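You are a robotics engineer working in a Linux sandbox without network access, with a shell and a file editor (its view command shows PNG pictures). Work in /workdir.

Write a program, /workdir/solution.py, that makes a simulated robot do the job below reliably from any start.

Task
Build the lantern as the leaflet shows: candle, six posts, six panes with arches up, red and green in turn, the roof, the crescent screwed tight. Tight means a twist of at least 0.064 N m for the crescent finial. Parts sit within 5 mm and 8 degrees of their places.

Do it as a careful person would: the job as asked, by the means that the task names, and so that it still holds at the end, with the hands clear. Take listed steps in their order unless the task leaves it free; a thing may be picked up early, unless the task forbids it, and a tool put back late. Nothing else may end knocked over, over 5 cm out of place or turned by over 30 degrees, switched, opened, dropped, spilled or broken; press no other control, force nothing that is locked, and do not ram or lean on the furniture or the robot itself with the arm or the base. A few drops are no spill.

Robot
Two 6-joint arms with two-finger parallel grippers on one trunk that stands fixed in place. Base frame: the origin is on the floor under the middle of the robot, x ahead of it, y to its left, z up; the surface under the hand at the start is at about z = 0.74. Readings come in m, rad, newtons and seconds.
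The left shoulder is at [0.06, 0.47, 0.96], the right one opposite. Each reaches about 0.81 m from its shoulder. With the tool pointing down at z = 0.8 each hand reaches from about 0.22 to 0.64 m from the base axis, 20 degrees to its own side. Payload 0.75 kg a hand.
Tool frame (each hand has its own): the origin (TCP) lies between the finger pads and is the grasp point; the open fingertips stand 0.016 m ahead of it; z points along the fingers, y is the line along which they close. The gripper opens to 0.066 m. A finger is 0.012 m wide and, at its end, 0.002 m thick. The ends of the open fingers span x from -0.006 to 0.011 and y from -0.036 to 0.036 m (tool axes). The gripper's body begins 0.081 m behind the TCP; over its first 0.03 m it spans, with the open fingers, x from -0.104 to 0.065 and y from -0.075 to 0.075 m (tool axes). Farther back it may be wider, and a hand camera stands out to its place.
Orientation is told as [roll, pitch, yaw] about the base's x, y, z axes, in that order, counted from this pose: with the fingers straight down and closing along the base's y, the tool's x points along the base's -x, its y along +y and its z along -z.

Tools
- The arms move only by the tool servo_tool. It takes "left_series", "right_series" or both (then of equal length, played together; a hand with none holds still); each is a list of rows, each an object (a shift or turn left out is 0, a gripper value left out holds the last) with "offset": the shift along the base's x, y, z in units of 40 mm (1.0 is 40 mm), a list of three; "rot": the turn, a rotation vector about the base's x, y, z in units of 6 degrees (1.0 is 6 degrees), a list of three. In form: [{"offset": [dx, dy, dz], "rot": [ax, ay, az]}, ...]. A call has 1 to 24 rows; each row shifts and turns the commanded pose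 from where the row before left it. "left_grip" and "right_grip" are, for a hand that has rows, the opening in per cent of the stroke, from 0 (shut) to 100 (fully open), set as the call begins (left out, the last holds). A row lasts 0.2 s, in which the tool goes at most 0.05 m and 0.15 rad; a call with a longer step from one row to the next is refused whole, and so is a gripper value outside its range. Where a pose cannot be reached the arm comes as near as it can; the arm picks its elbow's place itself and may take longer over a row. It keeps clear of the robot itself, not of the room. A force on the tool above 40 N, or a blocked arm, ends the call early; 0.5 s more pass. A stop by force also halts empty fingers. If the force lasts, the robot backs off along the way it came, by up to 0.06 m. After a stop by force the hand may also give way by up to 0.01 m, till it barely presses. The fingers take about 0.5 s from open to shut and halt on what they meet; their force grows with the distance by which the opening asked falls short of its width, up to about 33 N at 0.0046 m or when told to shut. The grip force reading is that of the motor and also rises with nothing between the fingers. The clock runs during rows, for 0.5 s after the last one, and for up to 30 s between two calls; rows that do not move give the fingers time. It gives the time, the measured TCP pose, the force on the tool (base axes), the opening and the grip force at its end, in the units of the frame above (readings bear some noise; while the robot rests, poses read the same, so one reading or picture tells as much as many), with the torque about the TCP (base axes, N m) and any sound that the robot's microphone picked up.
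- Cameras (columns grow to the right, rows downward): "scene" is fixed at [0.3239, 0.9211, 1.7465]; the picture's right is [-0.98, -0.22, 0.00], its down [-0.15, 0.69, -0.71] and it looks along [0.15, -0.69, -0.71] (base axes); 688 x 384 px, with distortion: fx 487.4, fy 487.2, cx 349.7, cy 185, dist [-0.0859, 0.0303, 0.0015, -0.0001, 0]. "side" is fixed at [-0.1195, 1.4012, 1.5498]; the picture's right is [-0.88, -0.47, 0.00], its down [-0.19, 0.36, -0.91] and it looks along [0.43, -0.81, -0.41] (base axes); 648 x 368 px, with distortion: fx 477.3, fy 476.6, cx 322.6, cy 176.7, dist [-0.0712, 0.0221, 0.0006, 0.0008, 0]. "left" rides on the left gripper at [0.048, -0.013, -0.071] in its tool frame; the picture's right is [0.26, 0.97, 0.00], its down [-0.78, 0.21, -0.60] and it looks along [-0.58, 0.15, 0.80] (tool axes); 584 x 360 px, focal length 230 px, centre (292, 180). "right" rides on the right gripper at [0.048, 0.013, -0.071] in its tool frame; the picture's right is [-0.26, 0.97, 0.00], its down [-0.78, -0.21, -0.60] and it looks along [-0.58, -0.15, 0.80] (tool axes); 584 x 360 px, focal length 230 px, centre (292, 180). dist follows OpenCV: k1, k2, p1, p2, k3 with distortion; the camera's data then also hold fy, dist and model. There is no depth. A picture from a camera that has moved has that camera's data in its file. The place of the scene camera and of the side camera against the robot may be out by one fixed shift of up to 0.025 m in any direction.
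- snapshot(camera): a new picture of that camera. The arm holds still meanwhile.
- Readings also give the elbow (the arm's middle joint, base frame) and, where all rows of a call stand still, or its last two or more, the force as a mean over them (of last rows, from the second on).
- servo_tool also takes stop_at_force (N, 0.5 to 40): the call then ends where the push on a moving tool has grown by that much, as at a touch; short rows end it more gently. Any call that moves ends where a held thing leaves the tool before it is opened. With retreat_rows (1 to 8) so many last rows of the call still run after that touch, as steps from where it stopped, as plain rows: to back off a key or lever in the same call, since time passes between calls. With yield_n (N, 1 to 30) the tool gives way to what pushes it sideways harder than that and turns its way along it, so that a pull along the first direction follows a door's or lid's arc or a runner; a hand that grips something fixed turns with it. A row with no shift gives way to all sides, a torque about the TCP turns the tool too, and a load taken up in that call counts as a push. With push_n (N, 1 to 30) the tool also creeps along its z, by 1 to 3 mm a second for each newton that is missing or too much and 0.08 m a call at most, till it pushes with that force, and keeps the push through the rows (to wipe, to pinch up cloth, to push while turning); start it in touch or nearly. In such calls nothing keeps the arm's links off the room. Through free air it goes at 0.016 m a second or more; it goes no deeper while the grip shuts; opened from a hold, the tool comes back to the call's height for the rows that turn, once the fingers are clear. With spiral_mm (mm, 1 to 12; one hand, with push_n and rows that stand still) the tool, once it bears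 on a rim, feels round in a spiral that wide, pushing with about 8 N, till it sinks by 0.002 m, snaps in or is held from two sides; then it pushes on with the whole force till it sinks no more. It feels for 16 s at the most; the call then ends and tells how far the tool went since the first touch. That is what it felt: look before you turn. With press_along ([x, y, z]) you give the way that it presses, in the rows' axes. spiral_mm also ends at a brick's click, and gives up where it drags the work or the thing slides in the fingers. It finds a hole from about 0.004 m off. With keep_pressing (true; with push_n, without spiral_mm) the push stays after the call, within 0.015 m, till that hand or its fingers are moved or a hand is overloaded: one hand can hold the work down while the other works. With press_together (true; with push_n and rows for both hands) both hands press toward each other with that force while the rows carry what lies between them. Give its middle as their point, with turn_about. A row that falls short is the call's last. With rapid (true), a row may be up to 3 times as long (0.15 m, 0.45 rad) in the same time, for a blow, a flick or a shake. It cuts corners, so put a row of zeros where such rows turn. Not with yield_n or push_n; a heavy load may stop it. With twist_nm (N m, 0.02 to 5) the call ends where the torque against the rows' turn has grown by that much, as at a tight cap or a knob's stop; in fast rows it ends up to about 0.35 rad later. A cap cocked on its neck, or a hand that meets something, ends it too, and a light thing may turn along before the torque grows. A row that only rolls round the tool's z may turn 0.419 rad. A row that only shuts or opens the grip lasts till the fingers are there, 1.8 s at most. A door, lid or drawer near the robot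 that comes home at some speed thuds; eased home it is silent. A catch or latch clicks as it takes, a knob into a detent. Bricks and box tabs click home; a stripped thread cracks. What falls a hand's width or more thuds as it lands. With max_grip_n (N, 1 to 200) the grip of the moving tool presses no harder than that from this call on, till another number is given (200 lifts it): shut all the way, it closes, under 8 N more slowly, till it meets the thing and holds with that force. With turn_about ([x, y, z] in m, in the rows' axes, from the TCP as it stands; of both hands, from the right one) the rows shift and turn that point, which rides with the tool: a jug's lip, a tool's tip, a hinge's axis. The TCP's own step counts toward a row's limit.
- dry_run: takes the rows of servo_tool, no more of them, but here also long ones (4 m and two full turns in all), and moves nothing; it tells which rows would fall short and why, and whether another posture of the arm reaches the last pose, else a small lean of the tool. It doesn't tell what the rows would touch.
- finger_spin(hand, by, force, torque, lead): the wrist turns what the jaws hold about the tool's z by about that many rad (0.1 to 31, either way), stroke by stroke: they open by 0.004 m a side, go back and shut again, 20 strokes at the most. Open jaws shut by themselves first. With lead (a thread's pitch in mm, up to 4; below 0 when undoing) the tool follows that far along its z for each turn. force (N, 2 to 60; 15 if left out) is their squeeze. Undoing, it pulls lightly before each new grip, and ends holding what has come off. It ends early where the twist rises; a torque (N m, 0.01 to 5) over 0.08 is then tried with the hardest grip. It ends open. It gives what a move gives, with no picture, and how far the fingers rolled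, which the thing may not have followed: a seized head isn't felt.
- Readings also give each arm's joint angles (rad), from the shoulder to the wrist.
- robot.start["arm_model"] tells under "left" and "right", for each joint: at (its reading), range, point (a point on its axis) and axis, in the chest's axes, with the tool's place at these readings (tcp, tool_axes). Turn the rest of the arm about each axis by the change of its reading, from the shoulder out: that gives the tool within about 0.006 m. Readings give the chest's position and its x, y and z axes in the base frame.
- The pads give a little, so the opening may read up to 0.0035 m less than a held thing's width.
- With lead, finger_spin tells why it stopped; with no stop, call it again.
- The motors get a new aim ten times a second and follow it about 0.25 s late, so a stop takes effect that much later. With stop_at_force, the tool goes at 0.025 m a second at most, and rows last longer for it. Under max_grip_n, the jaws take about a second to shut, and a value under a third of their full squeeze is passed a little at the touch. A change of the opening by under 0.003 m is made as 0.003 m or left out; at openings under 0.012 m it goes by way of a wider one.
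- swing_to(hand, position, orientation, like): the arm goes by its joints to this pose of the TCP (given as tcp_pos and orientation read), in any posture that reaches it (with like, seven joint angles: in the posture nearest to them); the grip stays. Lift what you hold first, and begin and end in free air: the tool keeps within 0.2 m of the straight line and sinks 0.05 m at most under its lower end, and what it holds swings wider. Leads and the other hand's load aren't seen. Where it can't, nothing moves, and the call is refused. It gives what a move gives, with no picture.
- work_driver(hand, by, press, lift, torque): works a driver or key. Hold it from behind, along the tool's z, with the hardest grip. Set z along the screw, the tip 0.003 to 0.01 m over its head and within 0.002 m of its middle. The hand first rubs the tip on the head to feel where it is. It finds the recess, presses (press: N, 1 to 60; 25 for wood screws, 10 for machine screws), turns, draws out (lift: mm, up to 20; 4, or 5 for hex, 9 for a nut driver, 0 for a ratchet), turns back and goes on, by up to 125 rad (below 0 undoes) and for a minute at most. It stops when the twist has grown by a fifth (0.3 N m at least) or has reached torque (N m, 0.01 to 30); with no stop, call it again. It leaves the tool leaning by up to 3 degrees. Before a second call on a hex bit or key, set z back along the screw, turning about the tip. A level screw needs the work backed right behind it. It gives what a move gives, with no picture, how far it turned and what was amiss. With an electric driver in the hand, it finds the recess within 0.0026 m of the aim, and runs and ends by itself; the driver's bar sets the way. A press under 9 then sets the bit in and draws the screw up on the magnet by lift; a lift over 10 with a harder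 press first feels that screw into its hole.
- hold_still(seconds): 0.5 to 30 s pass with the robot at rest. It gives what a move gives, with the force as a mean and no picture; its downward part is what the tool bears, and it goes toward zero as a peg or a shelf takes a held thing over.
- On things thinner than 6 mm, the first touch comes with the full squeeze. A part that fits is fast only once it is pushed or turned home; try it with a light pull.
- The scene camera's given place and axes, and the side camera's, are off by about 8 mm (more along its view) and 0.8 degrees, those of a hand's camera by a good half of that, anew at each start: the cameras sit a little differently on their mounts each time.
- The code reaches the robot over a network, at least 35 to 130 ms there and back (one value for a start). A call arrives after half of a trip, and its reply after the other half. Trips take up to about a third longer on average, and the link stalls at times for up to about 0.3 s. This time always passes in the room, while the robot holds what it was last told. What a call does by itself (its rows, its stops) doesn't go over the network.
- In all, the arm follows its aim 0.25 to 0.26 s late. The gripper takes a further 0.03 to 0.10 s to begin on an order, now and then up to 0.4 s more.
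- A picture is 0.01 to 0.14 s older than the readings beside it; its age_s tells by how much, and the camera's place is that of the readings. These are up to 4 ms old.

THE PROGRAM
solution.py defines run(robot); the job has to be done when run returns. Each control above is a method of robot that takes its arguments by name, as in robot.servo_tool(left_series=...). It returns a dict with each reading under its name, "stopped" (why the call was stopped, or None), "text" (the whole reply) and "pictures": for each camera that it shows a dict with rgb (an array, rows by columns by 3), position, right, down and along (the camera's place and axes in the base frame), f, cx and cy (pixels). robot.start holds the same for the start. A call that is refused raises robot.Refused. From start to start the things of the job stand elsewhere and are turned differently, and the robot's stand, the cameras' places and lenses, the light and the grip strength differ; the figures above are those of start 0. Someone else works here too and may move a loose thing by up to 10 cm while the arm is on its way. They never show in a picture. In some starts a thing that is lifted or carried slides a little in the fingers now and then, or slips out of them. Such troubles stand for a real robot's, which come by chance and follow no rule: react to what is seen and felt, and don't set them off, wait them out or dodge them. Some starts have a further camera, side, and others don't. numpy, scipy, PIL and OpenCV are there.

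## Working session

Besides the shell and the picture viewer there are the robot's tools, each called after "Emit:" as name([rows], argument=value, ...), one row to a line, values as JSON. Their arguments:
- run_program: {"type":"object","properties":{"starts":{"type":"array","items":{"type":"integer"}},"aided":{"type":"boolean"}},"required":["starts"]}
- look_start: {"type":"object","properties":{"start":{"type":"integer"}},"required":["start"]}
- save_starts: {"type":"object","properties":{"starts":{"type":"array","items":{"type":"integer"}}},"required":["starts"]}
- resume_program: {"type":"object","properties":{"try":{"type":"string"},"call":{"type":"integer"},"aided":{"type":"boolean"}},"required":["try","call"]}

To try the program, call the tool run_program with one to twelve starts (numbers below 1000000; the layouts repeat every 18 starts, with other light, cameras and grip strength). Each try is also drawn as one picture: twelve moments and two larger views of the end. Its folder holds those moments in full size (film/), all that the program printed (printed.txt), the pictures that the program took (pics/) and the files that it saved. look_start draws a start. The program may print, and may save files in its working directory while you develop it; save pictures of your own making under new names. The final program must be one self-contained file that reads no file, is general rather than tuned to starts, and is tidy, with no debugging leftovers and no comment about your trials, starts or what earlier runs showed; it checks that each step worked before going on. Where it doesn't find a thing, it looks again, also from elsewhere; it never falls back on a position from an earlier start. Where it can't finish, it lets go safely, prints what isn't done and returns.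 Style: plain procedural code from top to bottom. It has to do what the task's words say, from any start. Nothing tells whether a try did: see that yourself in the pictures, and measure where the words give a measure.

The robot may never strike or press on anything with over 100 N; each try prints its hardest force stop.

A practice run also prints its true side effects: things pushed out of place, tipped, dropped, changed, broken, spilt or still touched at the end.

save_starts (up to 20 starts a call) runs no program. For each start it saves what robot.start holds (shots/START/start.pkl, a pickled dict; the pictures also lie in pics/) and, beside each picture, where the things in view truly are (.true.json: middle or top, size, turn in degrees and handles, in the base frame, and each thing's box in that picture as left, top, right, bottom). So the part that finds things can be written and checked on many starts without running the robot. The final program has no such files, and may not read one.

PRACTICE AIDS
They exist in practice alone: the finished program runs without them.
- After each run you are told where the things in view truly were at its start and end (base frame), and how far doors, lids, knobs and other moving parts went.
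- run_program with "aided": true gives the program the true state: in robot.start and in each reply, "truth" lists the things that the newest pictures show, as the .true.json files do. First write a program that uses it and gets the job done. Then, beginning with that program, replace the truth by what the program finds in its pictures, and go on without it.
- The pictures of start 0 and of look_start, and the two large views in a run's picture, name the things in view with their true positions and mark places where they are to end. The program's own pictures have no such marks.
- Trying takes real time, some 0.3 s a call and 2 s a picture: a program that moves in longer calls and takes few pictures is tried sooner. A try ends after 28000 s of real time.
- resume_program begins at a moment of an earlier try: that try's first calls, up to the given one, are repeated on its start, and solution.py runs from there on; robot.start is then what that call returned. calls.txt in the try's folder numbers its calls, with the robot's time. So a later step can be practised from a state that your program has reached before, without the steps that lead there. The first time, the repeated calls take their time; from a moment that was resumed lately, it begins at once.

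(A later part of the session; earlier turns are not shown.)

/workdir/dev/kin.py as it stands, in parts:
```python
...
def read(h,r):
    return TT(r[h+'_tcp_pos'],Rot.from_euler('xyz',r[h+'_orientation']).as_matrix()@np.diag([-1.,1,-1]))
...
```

View /workdir/tmp/a.png

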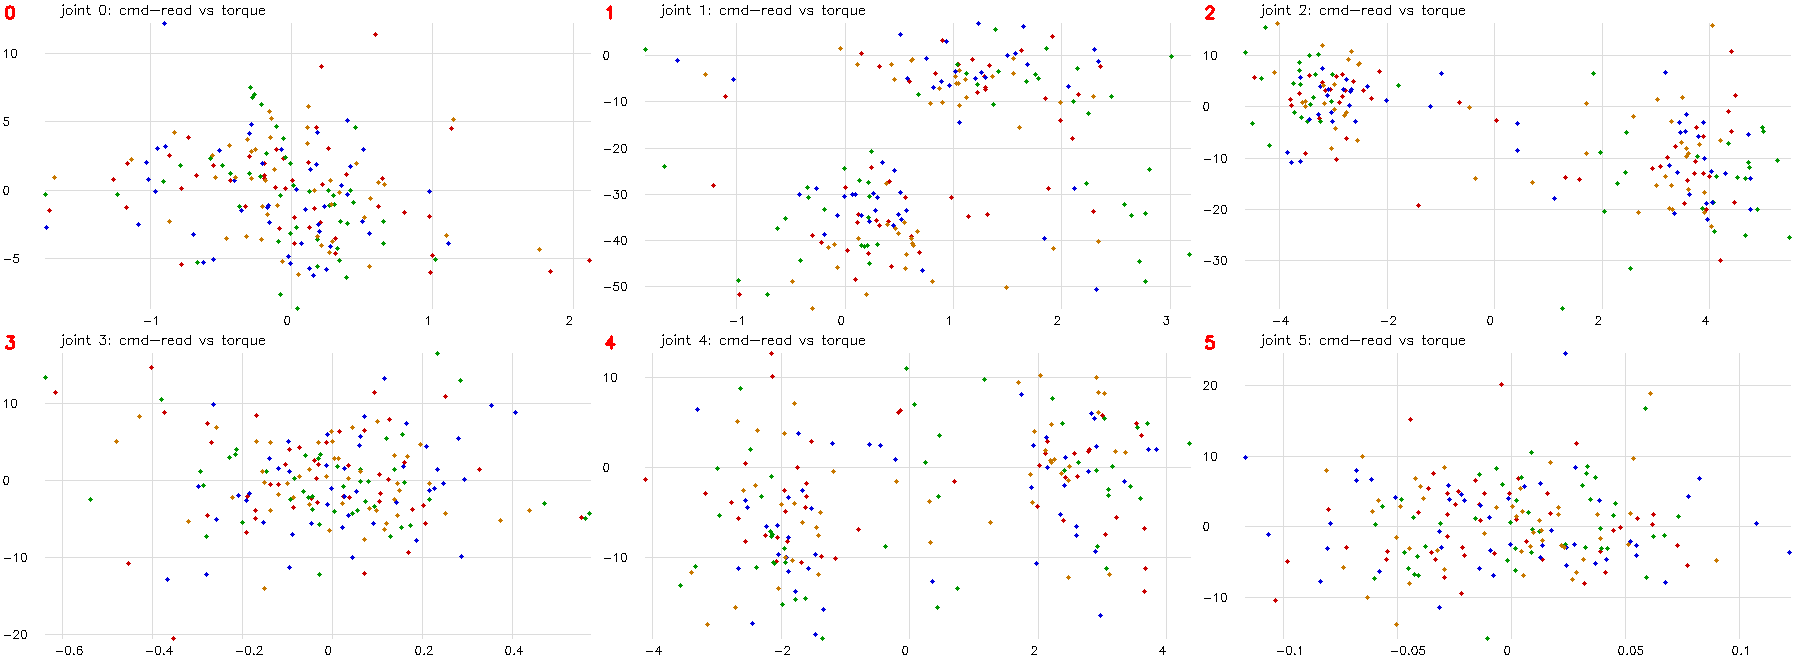

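```bash
cd /workdir; ls; ls dev runs; wc -l dev/*.py; cat dev/kin.py dev/ex.py
```

```text
dev
pics
runs
shots
solution.py
start0
tmp
dev:
__pycache__
ex.py
kin.py
plot.py
shape.py
sheet.py
t1.py
t2.py
t3.py
t4.py
t5.py
t6.py
t7.py
t8.py
vis.py

runs:
002_start0
003_start7
004_start3
004_start7
004_start9
005_start10
005_start5
006_start5
   53 dev/ex.py
   26 dev/kin.py
   16 dev/plot.py
   39 dev/shape.py
   14 dev/sheet.py
    9 dev/t1.py
   16 dev/t2.py
    5 dev/t3.py
   13 dev/t4.py
   28 dev/t5.py
    6 dev/t6.py
   14 dev/t7.py
   16 dev/t8.py
  211 dev/vis.py
  466 total
from vis import *
SH={'left':np.array([.06,.47,.96]),'right':np.array([.06,-.47,.96])}
SG={'left':-1,'right':1}
LINK=np.array([[0,0,0],[0,0,0],[.06,0,.3],[0,0,.2],[0,0,.1],[0,0,.1047]]); AX=np.array([[0,0,1],[0,1,0],[0,1,0],[0,0,1],[0,1,0],[0,0,1.]])
TOOL=.0950
LO=np.array([-3.054,-1.815,.2,-3.054,-1.832,-3.054]); HI=np.array([3.054,1.221,3.106,3.054,2.199,3.054])
def joints(h,r):
    q=np.array(r[h+'_joint angles'])[[0,1,3,4,5,6]]; q[[0,3,5]]*=SG[h]; return q
def chain(h,q):
    p=SH[h].copy(); R=np.eye(3); P=[];A=[];Rs=[]
    for l,a,x in zip(LINK,AX,q):
        p=p+R@l; P.append(p); A.append(R@a); R=R@rotv(a*x); Rs.append(R)
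    return TT(p+R[:,2]*TOOL,R),np.array(P),np.array(A),Rs
def fk(h,q): return chain(h,q)[0]
def ik(h,T,q_near=None):
    w=T[:3,3]-T[:3,2]*(TOOL+.1047)-SH[h]; a0=np.arctan2(w[1],w[0]); r=np.hypot(w[0],w[1]); d=np.hypot(r,w[2]); L1=np.hypot(.06,.3); k=np.arctan2(.06,.3)
    c=(d*d-L1*L1-.09)/(2*L1*.3); e=np.arccos(np.clip(c,-1,1))
    a1=np.arctan2(r,w[2])-np.arctan2(.3*np.sin(e),L1+.3*np.cos(e))-k; a2=e+k
    M=(rotv((0,0,a0))@rotv((0,a1+a2,0))).T@T[:3,:3]
    a4=np.arccos(np.clip(M[2,2],-1,1)); a3=np.arctan2(M[1,2],M[0,2]); a5=np.arctan2(M[2,1],-M[2,0])
    return np.array([a0,a1,a2,a3,a4,a5]),d
def read(h,r):
    return TT(r[h+'_tcp_pos'],Rot.from_euler('xyz',r[h+'_orientation']).as_matrix()@np.diag([-1.,1,-1]))
def mount(h):
    s=SG[h]; r=np.array([-.2563*s,.9666,0]); a=np.array([-.5767,-.153*s,.8025]); a/=np.linalg.norm(a); r-=a*(r@a); r/=np.linalg.norm(r)
    return TT((.048,.0127*s,-.0707),np.array([r,np.cross(a,r),a]).T)
"""exploration helpers (development only)"""
import numpy as np, pickle, time
from scipy.spatial.transform import Rotation as Rot
np.set_printoptions(precision=4,suppress=True,linewidth=200)
R0=np.diag([-1.,1,-1])
SH={'left':np.array([.06,.47,.96]),'right':np.array([.06,-.47,.96])}
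class X:
    def __init__(s,robot):
        s.rb=robot; s.r=robot.start; s.log=[]; s.n=0
        s.cmd={h:s.pose(h) for h in SH}
    def pose(s,h):
        return np.array(s.r[h+'_tcp_pos']), Rot.from_euler('xyz',s.r[h+'_orientation']).as_matrix()@R0
    def call(s,**k):
        s.r=s.rb.servo_tool(**k)
        if s.r['stopped']: print('STOP',s.r['stopped'])
        return s.r
    def move(s,h,p=None,R=None,grip=None,v=0.035,w=0.13,tail=0,quiet=False,**k):
        p0,Ra=s.cmd[h]
        p=p0 if p is None else np.array(p,float); R=Ra if R is None else R
        d=p-p0; rv=Rot.from_matrix(R@Ra.T).as_rotvec()
        n=max(1,int(np.ceil(max(np.linalg.norm(d)/v,np.linalg.norm(rv)/w))))
        rows=[{'offset':list(d/n/.04),'rot':list(rv/n/np.radians(6))}]*n+[{}]*tail
        if grip is not None: k[h+'_grip']=grip
        while rows:
            s.call(**{h+'_series':rows[:24]},**k); rows=rows[24:]
            if s.r['stopped']: break
        s.cmd[h]=(p,R)
        pm,Rm=s.pose(h)
        if not quiet: print(h,'cmd',p,'err mm',(pm-p)*1e3,'deg',np.degrees(Rot.from_matrix(Rm@R.T).as_rotvec()),'F',s.r[h+'_ft_force'],'w',s.r[h+'_gripper_width'],'q',s.r[h+'_joint angles'])
        return s.r
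    def grip(s,h,g,**k):
        s.call(**{h+'_series':[{}]*2,h+'_grip':g},**k)
        print(h,'grip',g,s.r[h+'_gripper_width'],s.r[h+'_grasp_force'])
    def snap(s,cam,tag=''):
        r=s.rb.snapshot(camera=cam)
        p=r['pictures'][cam]
        s.log.append(dict(cam=cam,tag=tag,pic=p,truth=r.get('truth'),r={k:v for k,v in s.r.items() if k not in('pictures','truth','text')},cmd=dict(s.cmd)))
        return r
    def save(s): pickle.dump(s.log,open('log.pkl','wb'))
def toolR(az,tilt,roll=0):
    """fingers lean by tilt toward azimuth az (deg); roll about tool z"""
    return Rot.from_euler('z',az,degrees=True).as_matrix()@Rot.from_euler('y',-tilt,degrees=True).as_matrix()@R0@Rot.from_euler('z',roll,degrees=True).as_matrix()
def azim(h,p):
    d=np.array(p)-SH[h]; return np.degrees(np.arctan2(d[1],d[0]))
def find(tr,name): return [t for t in tr if t['name']==name]
def jmove(x,h,p,R,zmin=0,tail=2,**k):
    import kin
    q,d=kin.ik(h,kin.TT(p,R)); q0=kin.ik(h,kin.TT(*x.cmd[h]))[0]; m=int(np.ceil(abs(q-q0).max()/.6))
    if d>.6: print('far',d)
    for i in range(1,m+1):
        T=kin.fk(h,q0+(q-q0)*i/m)
        if i<m: T[2,3]=max(T[2,3],zmin)
        x.move(h,T[:3,3],T[:3,:3],tail=tail*(i==m),quiet=True,**k)
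```

```bash
cd /workdir; cat dev/vis.py dev/shape.py dev/sheet.py
```

```text
import numpy as np, cv2
from scipy.spatial.transform import Rotation as Rot
np.set_printoptions(precision=4,suppress=True,linewidth=200)
def rotv(v): return cv2.Rodrigues(np.asarray(v,float))[0]
def vrot(R): return Rot.from_matrix(R).as_rotvec()
def TT(p=(0,0,0),R=None):
    T=np.eye(4); T[:3,3]=p
    if R is not None: T[:3,:3]=R
    return T
def inv(T): return TT(-T[:3,:3].T@T[:3,3],T[:3,:3].T)
def app(T,P): return P@T[:3,:3].T+T[:3,3]
def ex6(v): return TT(v[:3],rotv(v[3:]))
def lg6(T): return np.r_[T[:3,3],vrot(T[:3,:3])]
def flat(x,y,z,yaw): return TT((x,y,z),rotv((0,0,yaw)))
def campose(p):
    R=np.array([p['right'],p['down'],p['along']]).T
    u,_,vt=np.linalg.svd(R)
    return TT(p['position'],u@vt)
def proj(p,Pc):
    z=np.maximum(Pc[...,2],1e-3); x=Pc[...,0]/z; y=Pc[...,1]/z
    if p.get('dist') is not None:
        k1,k2,p1,p2,k3=p['dist']; r2=np.minimum(x*x+y*y,1.5); g=1+k1*r2+k2*r2**2+k3*r2**3
        x,y=x*g+2*p1*x*y+p2*(r2+2*x*x),y*g+p1*(r2+2*y*y)+2*p2*x*y
    return np.stack([p['f']*x+p['cx']+OFF,p.get('fy',p['f'])*y+p['cy']+OFF],-1)
OFF=-0.5
# ---- models
def new(): return dict(P=[],T=[],sol=[],rev=[],tag=[])
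def seg(m,a,b,n=None,tag=0):
    a=np.array(a,float); b=np.array(b,float); L=np.linalg.norm(b-a)
    n=n or max(2,int(L/0.004))
    t=(np.arange(n)+.5)/n
    m['P']+=list(a+t[:,None]*(b-a)); m['T']+=[(b-a)/L]*n; m['tag']+=[tag]*n
def circ(m,c,r,n=24,tag=0):
    a=(np.arange(n)+.5)*2*np.pi/n
    m['P']+=list(np.array(c)+r*np.c_[np.cos(a),np.sin(a),0*a]); m['T']+=list(np.c_[-np.sin(a),np.cos(a),0*a]); m['tag']+=[tag]*n
def ngon(r,z,n=6,c=(0,0),a0=0):
    a=a0+np.arange(n)*2*np.pi/n
    return np.c_[c[0]+r*np.cos(a),c[1]+r*np.sin(a),np.full(n,z)]
def loop(m,V,n=None,tag=0):
    for i in range(len(V)): seg(m,V[i],V[(i+1)%len(V)],n,tag)
def solid(m,lo,hi):
    """convex frustum between two counter-clockwise polygons"""
    n=np.cross(np.roll(lo,-1,0)-lo,hi-lo); 
    up=np.cross(lo[1]-lo[0],lo[2]-lo[1]); n=np.vstack([n,up,-up]); n/=np.linalg.norm(n,axis=1)[:,None]
    m['sol'].append(np.c_[n,(n*np.vstack([lo,hi[0],lo[0]])).sum(1)])
def cyl(m,c,r0,z0,z1,r1=None,n=4,tag=0):
    r1=r0 if r1 is None else r1
    m['rev'].append((c[0],c[1],r0,z0,r1,z1,n,tag)); solid(m,ngon(r0,z0,16,c),ngon(r1,z1,16,c))
def done(m):
    for k in('P','T'): m[k]=np.array(m[k]).reshape(-1,3)
    m['tag']=np.array(m['tag'],int)
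    return m
def points(m,eye):
    P=[m['P']];T=[m['T']];G=[m['tag']]
    for cx,cy,r0,z0,r1,z1,n,tag in m['rev']:
        d=eye[:2]-(cx,cy); D=np.hypot(*d); a=np.arctan2(d[1],d[0])
        c=(r0+(r1-r0)*(eye[2]-z0)/(z1-z0))/max(D,1e-6)
        for s in(-1,1):
            b=a+s*np.arccos(np.clip(c,-1,1)); u=np.array([np.cos(b),np.sin(b),0])
            A=np.array([cx,cy,z0])+r0*u; B=np.array([cx,cy,z1])+r1*u
            t=(np.arange(n)+.5)/n
            P.append(A+t[:,None]*(B-A)); T.append(np.tile((B-A)/np.linalg.norm(B-A),(n,1))); G.append(np.full(n,tag if abs(c)<.95 else -1))
    return np.vstack(P),np.vstack(T),np.concatenate(G)
def hidden(m,P,eye,pad=-0.00025):
    H=np.zeros(len(P),bool)
    for S in m['sol']:
        a=P@S[:,:3].T-S[:,3]-pad; b=(eye@S[:,:3].T-S[:,3]-pad)-a
        with np.errstate(all='ignore'): t=-a/b
        lo=np.where(b<0,t,0).max(1); hi=np.where(b>0,t,1).min(1)
        H|=np.maximum(lo,0)<np.minimum(hi,1)
    return H
def prep(rgb):
    return cv2.GaussianBlur(np.sqrt(rgb.astype(np.float32)/255),(0,0),0.5)
def sample(img,U):
    sh=U.shape[:-1]; U=U.reshape(sh[0],-1,2).astype(np.float32)
    return cv2.remap(img,U[...,0],U[...,1],cv2.INTER_CUBIC,borderMode=cv2.BORDER_REPLICATE).reshape(sh+img.shape[2:])
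def profiles(img,u,n,k,step=.5):
    s=np.arange(-k-step,k+step*1.01,step); t=np.c_[-n[:,1],n[:,0]]
    U=u[:,None,None]+s[None,:,None,None]*n[:,None,None]+np.array([-1,0,1.])[None,None,:,None]*t[:,None,None]
    V=sample(img,U).mean(2)
    return s[1:-1],np.linalg.norm(V[:,2:]-V[:,:-2],axis=2)/(2*step)
def nearest_peak(s,g,sig,thr=.025):
    pk=(g[:,1:-1]>=g[:,:-2])&(g[:,1:-1]>g[:,2:])&(g[:,1:-1]>thr)
    sc=np.where(pk,np.minimum(g[:,1:-1],.25)**.5*np.exp(-.5*(s[1:-1]/sig)**2),0)
    j=sc.argmax(1)+1; i=np.arange(len(g)); a,b,c=g[i,j-1],g[i,j],g[i,j+1]
    d=s[j]+(s[1]-s[0])*.5*(a-c)/np.minimum(a-2*b+c,-1e-9)
    return np.where(sc.max(1)>0,d,0),np.where(sc.max(1)>0,b,0)
def fingermask(rgb):
    m=(cv2.GaussianBlur(rgb,(0,0),1).max(2)<75)&(np.ptp(cv2.GaussianBlur(rgb,(0,0),1),axis=2)<16)
    m=cv2.morphologyEx(m.astype(np.uint8),cv2.MORPH_OPEN,np.ones((7,7),np.uint8))
    return cv2.dilate(m,np.ones((9,9),np.uint8))>0
def view(pic,m,Tco,mask=None,others=()):
    eye=inv(Tco)[:3,3]; P,T,G=points(m,eye)
    Pc=app(Tco,P); u=proj(pic,Pc); t=proj(pic,app(Tco,P+1e-4*T))-u; L=np.linalg.norm(t,axis=1)
    n=np.c_[-t[:,1],t[:,0]]/np.maximum(L,1e-9)[:,None]
    H,W=pic['rgb'].shape[:2]
    ok=(G>=0)&(Pc[:,2]>.02)&(u[:,0]>3)&(u[:,0]<W-4)&(u[:,1]>3)&(u[:,1]<H-4)&(L*Pc[:,2]/pic['f']>2.5e-5)
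    if mask is not None: ok[ok]=~mask[u[ok,1].round().astype(int),u[ok,0].round().astype(int)]
    ok[ok]=~hidden(m,P[ok],eye)
    for m2,T2 in others: ok[ok]=~hidden(m2,app(inv(T2),Pc[ok]),inv(T2)[:3,3],0.001)
    i=np.flatnonzero(ok)
    return i,P[i],u[i],n[i],G[i]
def jac(pic,Pc,n):
    x,y,z=Pc.T; f=pic['f']
    g=np.c_[n[:,0]*f/z,n[:,1]*f/z,-(n[:,0]*x+n[:,1]*y)*f/z**2]
    return np.c_[g,np.cross(Pc,g)]
def coarse(pic,img,m,Tco,mask,rng=30):
    """best picture shift"""
    g=cv2.GaussianBlur(img,(0,0),1.0); gx=cv2.Sobel(g,cv2.CV_32F,1,0); gy=cv2.Sobel(g,cv2.CV_32F,0,1)
    i,P,u,n,G=view(pic,m,Tco)
    S=np.zeros((2*rng+1,)*2,np.float32); ang=(np.round(np.arctan2(n[:,1],n[:,0])/np.pi*8).astype(int))%8
    for a in range(8):
        e=np.linalg.norm(gx*np.cos(a*np.pi/8)+gy*np.sin(a*np.pi/8),axis=2); o=np.linalg.norm(-gx*np.sin(a*np.pi/8)+gy*np.cos(a*np.pi/8),axis=2)
        e=np.clip(e-.7*o,0,.4)*(~mask); e=np.pad(cv2.GaussianBlur(e.astype(np.float32),(0,0),1.0),rng)
        for x,y in u[ang==a].round().astype(int): S+=e[y:y+2*rng+1,x:x+2*rng+1]
    y,x=np.unravel_index(S.argmax(),S.shape); d=np.array([x-rng,y-rng])
    c=u.mean(0); a=np.r_[(c-(pic['cx'],pic['cy']))/pic['f'],1]; b=np.r_[(c+d-(pic['cx'],pic['cy']))/pic['f'],1]
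    return TT(R=rotv(np.cross(a,b)/np.linalg.norm(a)/np.linalg.norm(b)))@Tco
def track(pic,img,m,Tco,mask,sigs=(4,3,2,2,1.5,1,1,.8,.8),prior=(.01,.05)):
    T0=Tco
    for sg in sigs:
        i,P,u,n,G=view(pic,m,Tco,mask)
        s,g=profiles(img,u,n,np.ceil(2.5*sg)); d,st=nearest_peak(s,g,sg)
        J=jac(pic,app(Tco,P),n); x=np.zeros(6); W0=np.diag(np.repeat(prior,3)**-2.); e0=lg6(Tco@inv(T0))
        for _ in range(5):
            w=np.minimum(st,.1)*10/(1+((d-J@x)/(.6*sg))**2)**2/4
            x=np.linalg.solve(J.T@(w[:,None]*J)+W0,J.T@(w*d)-W0@e0)
        Tco=ex6(x)@Tco
    return Tco,dict(i=i,d=d-J@x,w=w,n=n,u=u,G=G,H=J.T@(w[:,None]*J),st=st,q=u+d[:,None]*n)
def draw(pic,items,s=3,box=None,mask=None):
    im=cv2.resize(pic['rgb'],None,fx=s,fy=s,interpolation=cv2.INTER_CUBIC); A=[]
    for m,Tco in items:
        i,P,u,n,G=view(pic,m,Tco,mask)
        for a,b in zip(u,n):
            c=(a+.5)*s-.5; t=np.array([-b[1],b[0]])*1.5
            cv2.line(im,tuple(((c-t)*16).astype(int)),tuple(((c+t)*16).astype(int)),(255,0,255),1,cv2.LINE_AA,4)
        A.append(u)
    if box is None and A and len(np.vstack(A)):
        u=np.vstack(A); box=np.r_[np.maximum(u.min(0)-8,0),u.max(0)+8]
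    if box is not None:
        b=(np.array(box)*s).astype(int); im=im[b[1]:b[3],b[0]:b[2]]
    return im

def sides(pic,m,Tco,P,n):
    """+1 where the body lies on the +n side only, -1 on the -n side only, else 0"""
    To=inv(Tco); eye=To[:3,3]; Pc=app(Tco,P); dn=np.c_[n,0*n[:,0]]*Pc[:,2:]/pic['f']*1.2
    a=hidden(m,app(To,(Pc+dn)*3),eye,0); b=hidden(m,app(To,(Pc-dn)*3),eye,0)
    return a.astype(int)-b
def edge_response(pic,img,m,Tco,P,Tn,u,n,G,k,step=.5):
    s=np.arange(-k-step,k+step*1.01,step); t=np.c_[-n[:,1],n[:,0]]
    U=u[:,None,None]+s[None,:,None,None]*n[:,None,None]+np.array([-1,0,1.])[None,None,:,None]*t[:,None,None]
    V=sample(img,U).mean(2); D=(V[:,2:]-V[:,:-2])/(2*step); g=np.linalg.norm(D,axis=2)
    sd=sides(pic,m,Tco,P,n)
    yel=(D@np.array([.6,.4,-1.]))*sd[:,None]
    wt=np.where(sd[:,None]!=0,np.clip(.25+yel*25,.1,1.5),.5)
    if 'dark' in m:
        k=np.isin(G,list(m['dark']))
        up=(proj(pic,app(Tco,P+1e-4*np.cross((0,0,1),Tn)))-u); sg=np.sign((up*n).sum(1))
        wt[k]=np.where((D.sum(2)*sg[:,None]<0)[k],1.,0.02)
    return s[1:-1],g,wt
def peaks(s,g,wt,thr=.02):
    a,b,c=g[:,:-2],g[:,1:-1],g[:,2:]
    pk=(b>=a)&(b>c)&(b>thr); pos=s[1:-1]+(s[1]-s[0])*.5*(a-c)/np.minimum(a-2*b+c,-1e-9)
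    W=np.where(pk,np.minimum(b/.15,1)*wt[:,1:-1],0); j=np.argsort(-W,1)[:,:8]
    return np.take_along_axis(np.where(pk,pos,0),j,1),np.take_along_axis(W,j,1)
RNG=np.random.default_rng(0)
def search(J,pos,W,C,k,N=400):
    """annealed search for the step x (prior covariance C) that lays the points on edge peaks"""
    grid=np.arange(-k,k+.01,.25); L=np.linalg.cholesky(C); A=J@L
    _,sv,Vt=np.linalg.svd(A/np.sqrt(len(A)),full_matrices=False); B=A@Vt.T; Z=np.zeros((1,len(sv))); rows=np.arange(len(J))[None]*len(grid)
    B=B.astype(np.float32); spread=np.ones(len(sv))
    for sg in (3,2.2,1.6,1.2,.9,.7):
        if sg>k/2: continue
        F=np.log1p(6*(W[:,:,None]*np.exp(-.5*((grid-pos[:,:,None])/sg)**2)).max(1)).astype(np.float32); F[:,[0,-1]]=0
        for _ in range(2):
            Z=np.vstack([Z,Z[RNG.integers(len(Z),size=N)]+RNG.normal(size=(N,len(sv)))*spread*RNG.uniform(.2,1,(N,1))])
            sc=F.ravel()[rows+np.clip(((Z.astype(np.float32)@B.T+k)*4+.5).astype(np.int32),0,len(grid)-1)].sum(1)-1.5*(Z*Z).sum(1)
            Z=Z[np.argsort(-sc)[:30]]; spread=np.minimum(.7,sg*.8/np.maximum(sv,1e-9))
    return L@Vt.T@Z[0]
def settle(J,pos,W,x,W0,e0,sigs):
    for sg in sigs:
        r=pos-(J@x)[:,None]; p=W*np.exp(-.5*(r/sg)**2); j=p.argmax(1); i=np.arange(len(J)); d=pos[i,j]; w=p[i,j]/(p[i,j]+.1)
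        x=np.linalg.solve(J.T@(w[:,None]*J)+W0,J.T@(w*d)-W0@e0)
    return x,d,w
def viewT(pic,m,Tco,mask,others=()):
    i,P,u,n,G=view(pic,m,Tco,mask,others)
    return i,P,points(m,inv(Tco)[:3,3])[1][i],u,n,G
def track2(pic,img,m,Tco,mask,ks=(12,6,3),prior=(.006,.03),others=()):
    T0=Tco; W0=np.diag(np.repeat(prior,3)**-2.)
    for k in ks:
        i,P,Tn,u,n,G=viewT(pic,m,Tco,mask,others)
        pos,W=peaks(*edge_response(pic,img,m,Tco,P,Tn,u,n,G,k)); J=jac(pic,app(Tco,P),n)
        C=np.linalg.inv(W0+J.T@J/len(J)/(k/3)**2)
        x=search(J,pos,W,C,k) if k>3 else np.zeros(6)
        x,d,w=settle(J,pos,W,x,W0,lg6(Tco@inv(T0)),(1,1,.8,.7,.7,.7)); Tco=ex6(x)@Tco
    return Tco,dict(i=i,d=d-J@x,w=w,n=n,u=u,G=G,H=J.T@(w[:,None]*J),q=u+d[:,None]*n)
def base_model(Rb=.094,h1=.0045,R2=.089,h2=.0075,h3=.012,Rs=.068,ro=.0096,ri=.006,zi=.031,g=.0016,t=.003,L=.023,hw=.0255,r1=.020,r2=.0222,hr=.0172,ht=.0316):
    m=new()
    lv=[(Rb,0),(Rb,h1),(R2,h2),(R2,h3)]
    for k,(r,z) in enumerate(lv): loop(m,ngon(r,z),14,k)
    for a,b in zip(lv,lv[1:]): solid(m,ngon(*a),ngon(*b))
    for k,c in enumerate(ngon(Rs,0)):
        circ(m,(c[0],c[1],ht),ro,20,4); circ(m,(c[0],c[1],zi),ri,20,5); m['rev'].append((c[0],c[1],ro,h3,ro,ht,4,6)); solid(m,ngon(ro,h3,16,c),ngon(ro,zi,16,c))
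        F=flat(0,0,0,np.pi/6+k*np.pi/3); a=Rs*np.cos(np.pi/6)
        for s in(-1,1):
            x0,x1=sorted([a+s*g,a+s*(g+t)])
            lo=app(F,np.array([[x0,-L,h3],[x1,-L,h3],[x1,L,h3],[x0,L,h3]])); hi=lo+(0,0,hw-h3); solid(m,lo,hi)
            for x,z,tag in((a+s*g,hw,8),(a+s*(g+t),hw,9),(a+s*(g+t),h3,10)): seg(m,*app(F,np.array([[x,-s*L,z],[x,s*L,z]])),7,tag)
    circ(m,(0,0,hr),r1,28,11); circ(m,(0,0,hr),r2,28,12)
    m['dark']={5,8}
    return done(m)
from vis import *; import inspect
def defaults(f): return {k:v.default for k,v in inspect.signature(f).parameters.items()}
def fitshape(build,par,free,views,sigs=(1.5,1,1,1,.8,.8,.8),intr=(),prior=(.01,.05),verbose=True,ps=.003):
    """views: dicts with pic,img,mask,T ; shared intrinsics offsets optional"""
    par=dict(par); nf=len(free); ni=len(intr); I={k:0. for k in intr}
    def pp(pic,I):
        p=dict(pic)
        for k,v in I.items():
            if k=='k1': p['dist']=[v/300,0,0,0,0]
            else: p[k]=pic[k]+v
        return p
    for v in views: v.setdefault('T0',v['T'])
    for sg in sigs:
        m=build(**par); ms=[build(**{**par,k:par[k]+1e-5}) for k in free]
        N=nf+ni+6*len(views); D=[]
        for a,v in enumerate(views):
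            pic=pp(v['pic'],I);T=v['T']; i,P,Tn,u,n,G=viewT(pic,m,T,v['mask'],v.get('others',()))
            if len(i)<5: continue
            pos,W=peaks(*edge_response(pic,v['img'],m,T,P,Tn,u,n,G,max(3,np.ceil(2.5*sg)))); j=(W*np.exp(-.5*(pos/sg)**2)).argmax(1); d=pos[np.arange(len(j)),j]; st=W[np.arange(len(j)),j]/10
            eye=inv(T)[:3,3]; J=np.zeros((len(i),N))
            for k,m2 in enumerate(ms): J[:,k]=((proj(pic,app(T,points(m2,eye)[0][i]))-u)*n).sum(1)/1e-5
            for k,nm in enumerate(intr): J[:,nf+k]=((proj(pp(v['pic'],{**I,nm:I[nm]+.01}),app(T,P))-u)*n).sum(1)/.01
            J[:,nf+ni+6*a:nf+ni+6*a+6]=jac(pic,app(T,P),n); D.append((J,d,st,G))
        J,d,st,G=[np.concatenate(x) for x in zip(*D)]
        W0=np.r_[np.full(nf,ps**-2),np.full(ni,.01),np.tile(np.repeat(prior,3)**-2.,len(views))]
        e0=np.r_[np.zeros(nf+ni),np.concatenate([lg6(v['T']@inv(v['T0'])) for v in views])]
        x=np.zeros(N)
        for _ in range(4):
            w=np.minimum(st,.1)*10/(1+((d-J@x)/(.6*sg))**2)**2
            x=np.linalg.solve(J.T@(w[:,None]*J)+np.diag(W0),J.T@(w*d)-W0*e0)
        for k,nm in enumerate(free): par[nm]+=x[k]
        for k,nm in enumerate(intr): I[nm]+=x[nf+k]
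        for a,v in enumerate(views): v['T']=ex6(x[nf+ni+6*a:nf+ni+6*a+6])@v['T']
    r=d-J@x
    if verbose:
        print({k:round(float(par[k])*1e3,2) for k in free},I)
        print(' '.join(f'[{t}] n{(G==t).sum()} {np.median(abs(r[(G==t)&(st>0)])) if ((G==t)&(st>0)).any() else 0:.2f} s{np.median(st[G==t]):.2f}' for t in np.unique(G)))
    return par
def mkview(pic,T): return dict(pic=pic,img=prep(pic['rgb']),mask=fingermask(pic['rgb']),T=T)
import sys,pickle,cv2,numpy as np
def sheet(ims,out,cols=3,scale=1,labels=None):
    H=max(i.shape[0] for i in ims); W=max(i.shape[1] for i in ims)
    L=[]
    for k,i in enumerate(ims):
        c=np.zeros((H,W,3),np.uint8); c[:i.shape[0],:i.shape[1]]=i
        if scale!=1: c=cv2.resize(c,None,fx=scale,fy=scale,interpolation=cv2.INTER_CUBIC if scale>1 else cv2.INTER_AREA)
        cv2.putText(c,str(labels[k] if labels else k),(4,18),0,0.55,(255,0,0),2); L.append(c)
    while len(L)%cols: L.append(np.zeros_like(L[0]))
    cv2.imwrite(out,np.vstack([np.hstack(L[i:i+cols]) for i in range(0,len(L),cols)])[...,::-1])
if __name__=='__main__':
    log=pickle.load(open(sys.argv[1]+'/log.pkl','rb'))
    idx=eval(sys.argv[2]); cols=int(sys.argv[3]); sc=float(sys.argv[4])
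    sheet([log[i]['pic']['rgb'] for i in idx],'/workdir/tmp/a.png',cols,sc,[f"{i} {log[i]['tag']}" for i in idx])
```

View /workdir/start0/pics/000_scene.png

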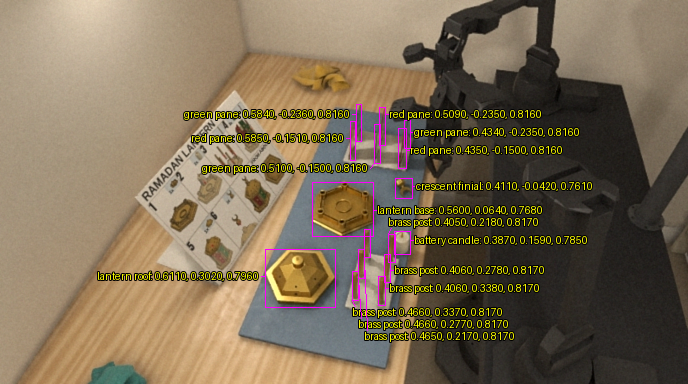

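```bash
cd /workdir; python3 dev/sheet.py runs/005_start10 "[2,7,12,19,24,31,36,46,52]" 3 1; cp tmp/a.png tmp/b.png; python3 dev/sheet.py runs/005_start10 "[56,58,60,62,64,65]" 3 1; python3 - <<'E'
import json,glob
import numpy as np
for s in range(18):
    t=json.load(open(f'/workdir/shots/{s}/pics/'+sorted(__import__('os').listdir(f'/workdir/shots/{s}/pics'))[0].replace('.json','').replace('.png','')+'.true.json')) if False else None
print(sorted(glob.glob('/workdir/shots/0/pics/*')))
print(open(sorted(glob.glob('/workdir/shots/0/pics/*scene*true.json'))[0]).read()[:1500])
E
```

```text
['/workdir/shots/0/pics/000_left.json', '/workdir/shots/0/pics/000_left.png', '/workdir/shots/0/pics/000_left.true.json', '/workdir/shots/0/pics/000_right.json', '/workdir/shots/0/pics/000_right.png', '/workdir/shots/0/pics/000_right.true.json', '/workdir/shots/0/pics/000_scene.json', '/workdir/shots/0/pics/000_scene.png', '/workdir/shots/0/pics/000_scene.true.json', '/workdir/shots/0/pics/000_side.json', '/workdir/shots/0/pics/000_side.png', '/workdir/shots/0/pics/000_side.true.json']
{"time_s": 0.0, "things": [{"name": "lantern base", "centre": [0.56, 0.064, 0.768], "size": [0.188, 0.163, 0.032], "yaw": -80.0, "tilt": 0, "foot_top_z": [0.752, 0.784], "box": [312, 182, 373, 236]}, {"name": "battery candle", "centre": [0.387, 0.159, 0.785], "size": [0.038, 0.038, 0.066], "yaw": -122.0, "tilt": 0, "foot_top_z": [0.752, 0.818], "box": [394, 231, 410, 254]}, {"name": "brass post", "centre": [0.406, 0.338, 0.817], "size": [0.012, 0.012, 0.115], "yaw": -91.0, "tilt": 0, "foot_top_z": [0.76, 0.875], "box": [378, 276, 385, 305]}, {"name": "red pane", "centre": [0.435, -0.15, 0.816], "size": [0.047, 0.003, 0.112], "yaw": -91.0, "tilt": 2, "foot_top_z": [0.76, 0.872], "box": [398, 128, 406, 168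]}, {"name": "brass post", "centre": [0.406, 0.278, 0.817], "size": [0.012, 0.012, 0.115], "yaw": -91.0, "tilt": 0, "foot_top_z": [0.76, 0.875], "box": [384, 254, 390, 282]}, {"name": "green pane", "centre": [0.51, -0.15, 0.816], "size": [0.047, 0.003, 0.112], "yaw": -91.0, "tilt": 2, "foot_top_z": [0.76, 0.872], "box": [374, 124, 380, 163]}, {"name": "brass post", "centre": [0.405, 0.218, 0.817], "size": [0.012, 0.012, 0.115], "yaw": -91.0, "tilt": 0, "foot_top_z": [0.76, 0.875], "box": [388, 234, 395, 262]}, {"name": "red pane", "centre": [0.585, -0.151, 0.816], "size": [0.047, 0.003, 0.112], "yaw": -91.0, "tilt": 2, "foot_top_z": [0.76, 0.872], "box": [350, 121, 355, 160]}, {"name": "brass post", "centre": [0.466, 0.337, 0.817], "size": [0.012, 0.012, 0.115], "yaw": -91.0, 
```

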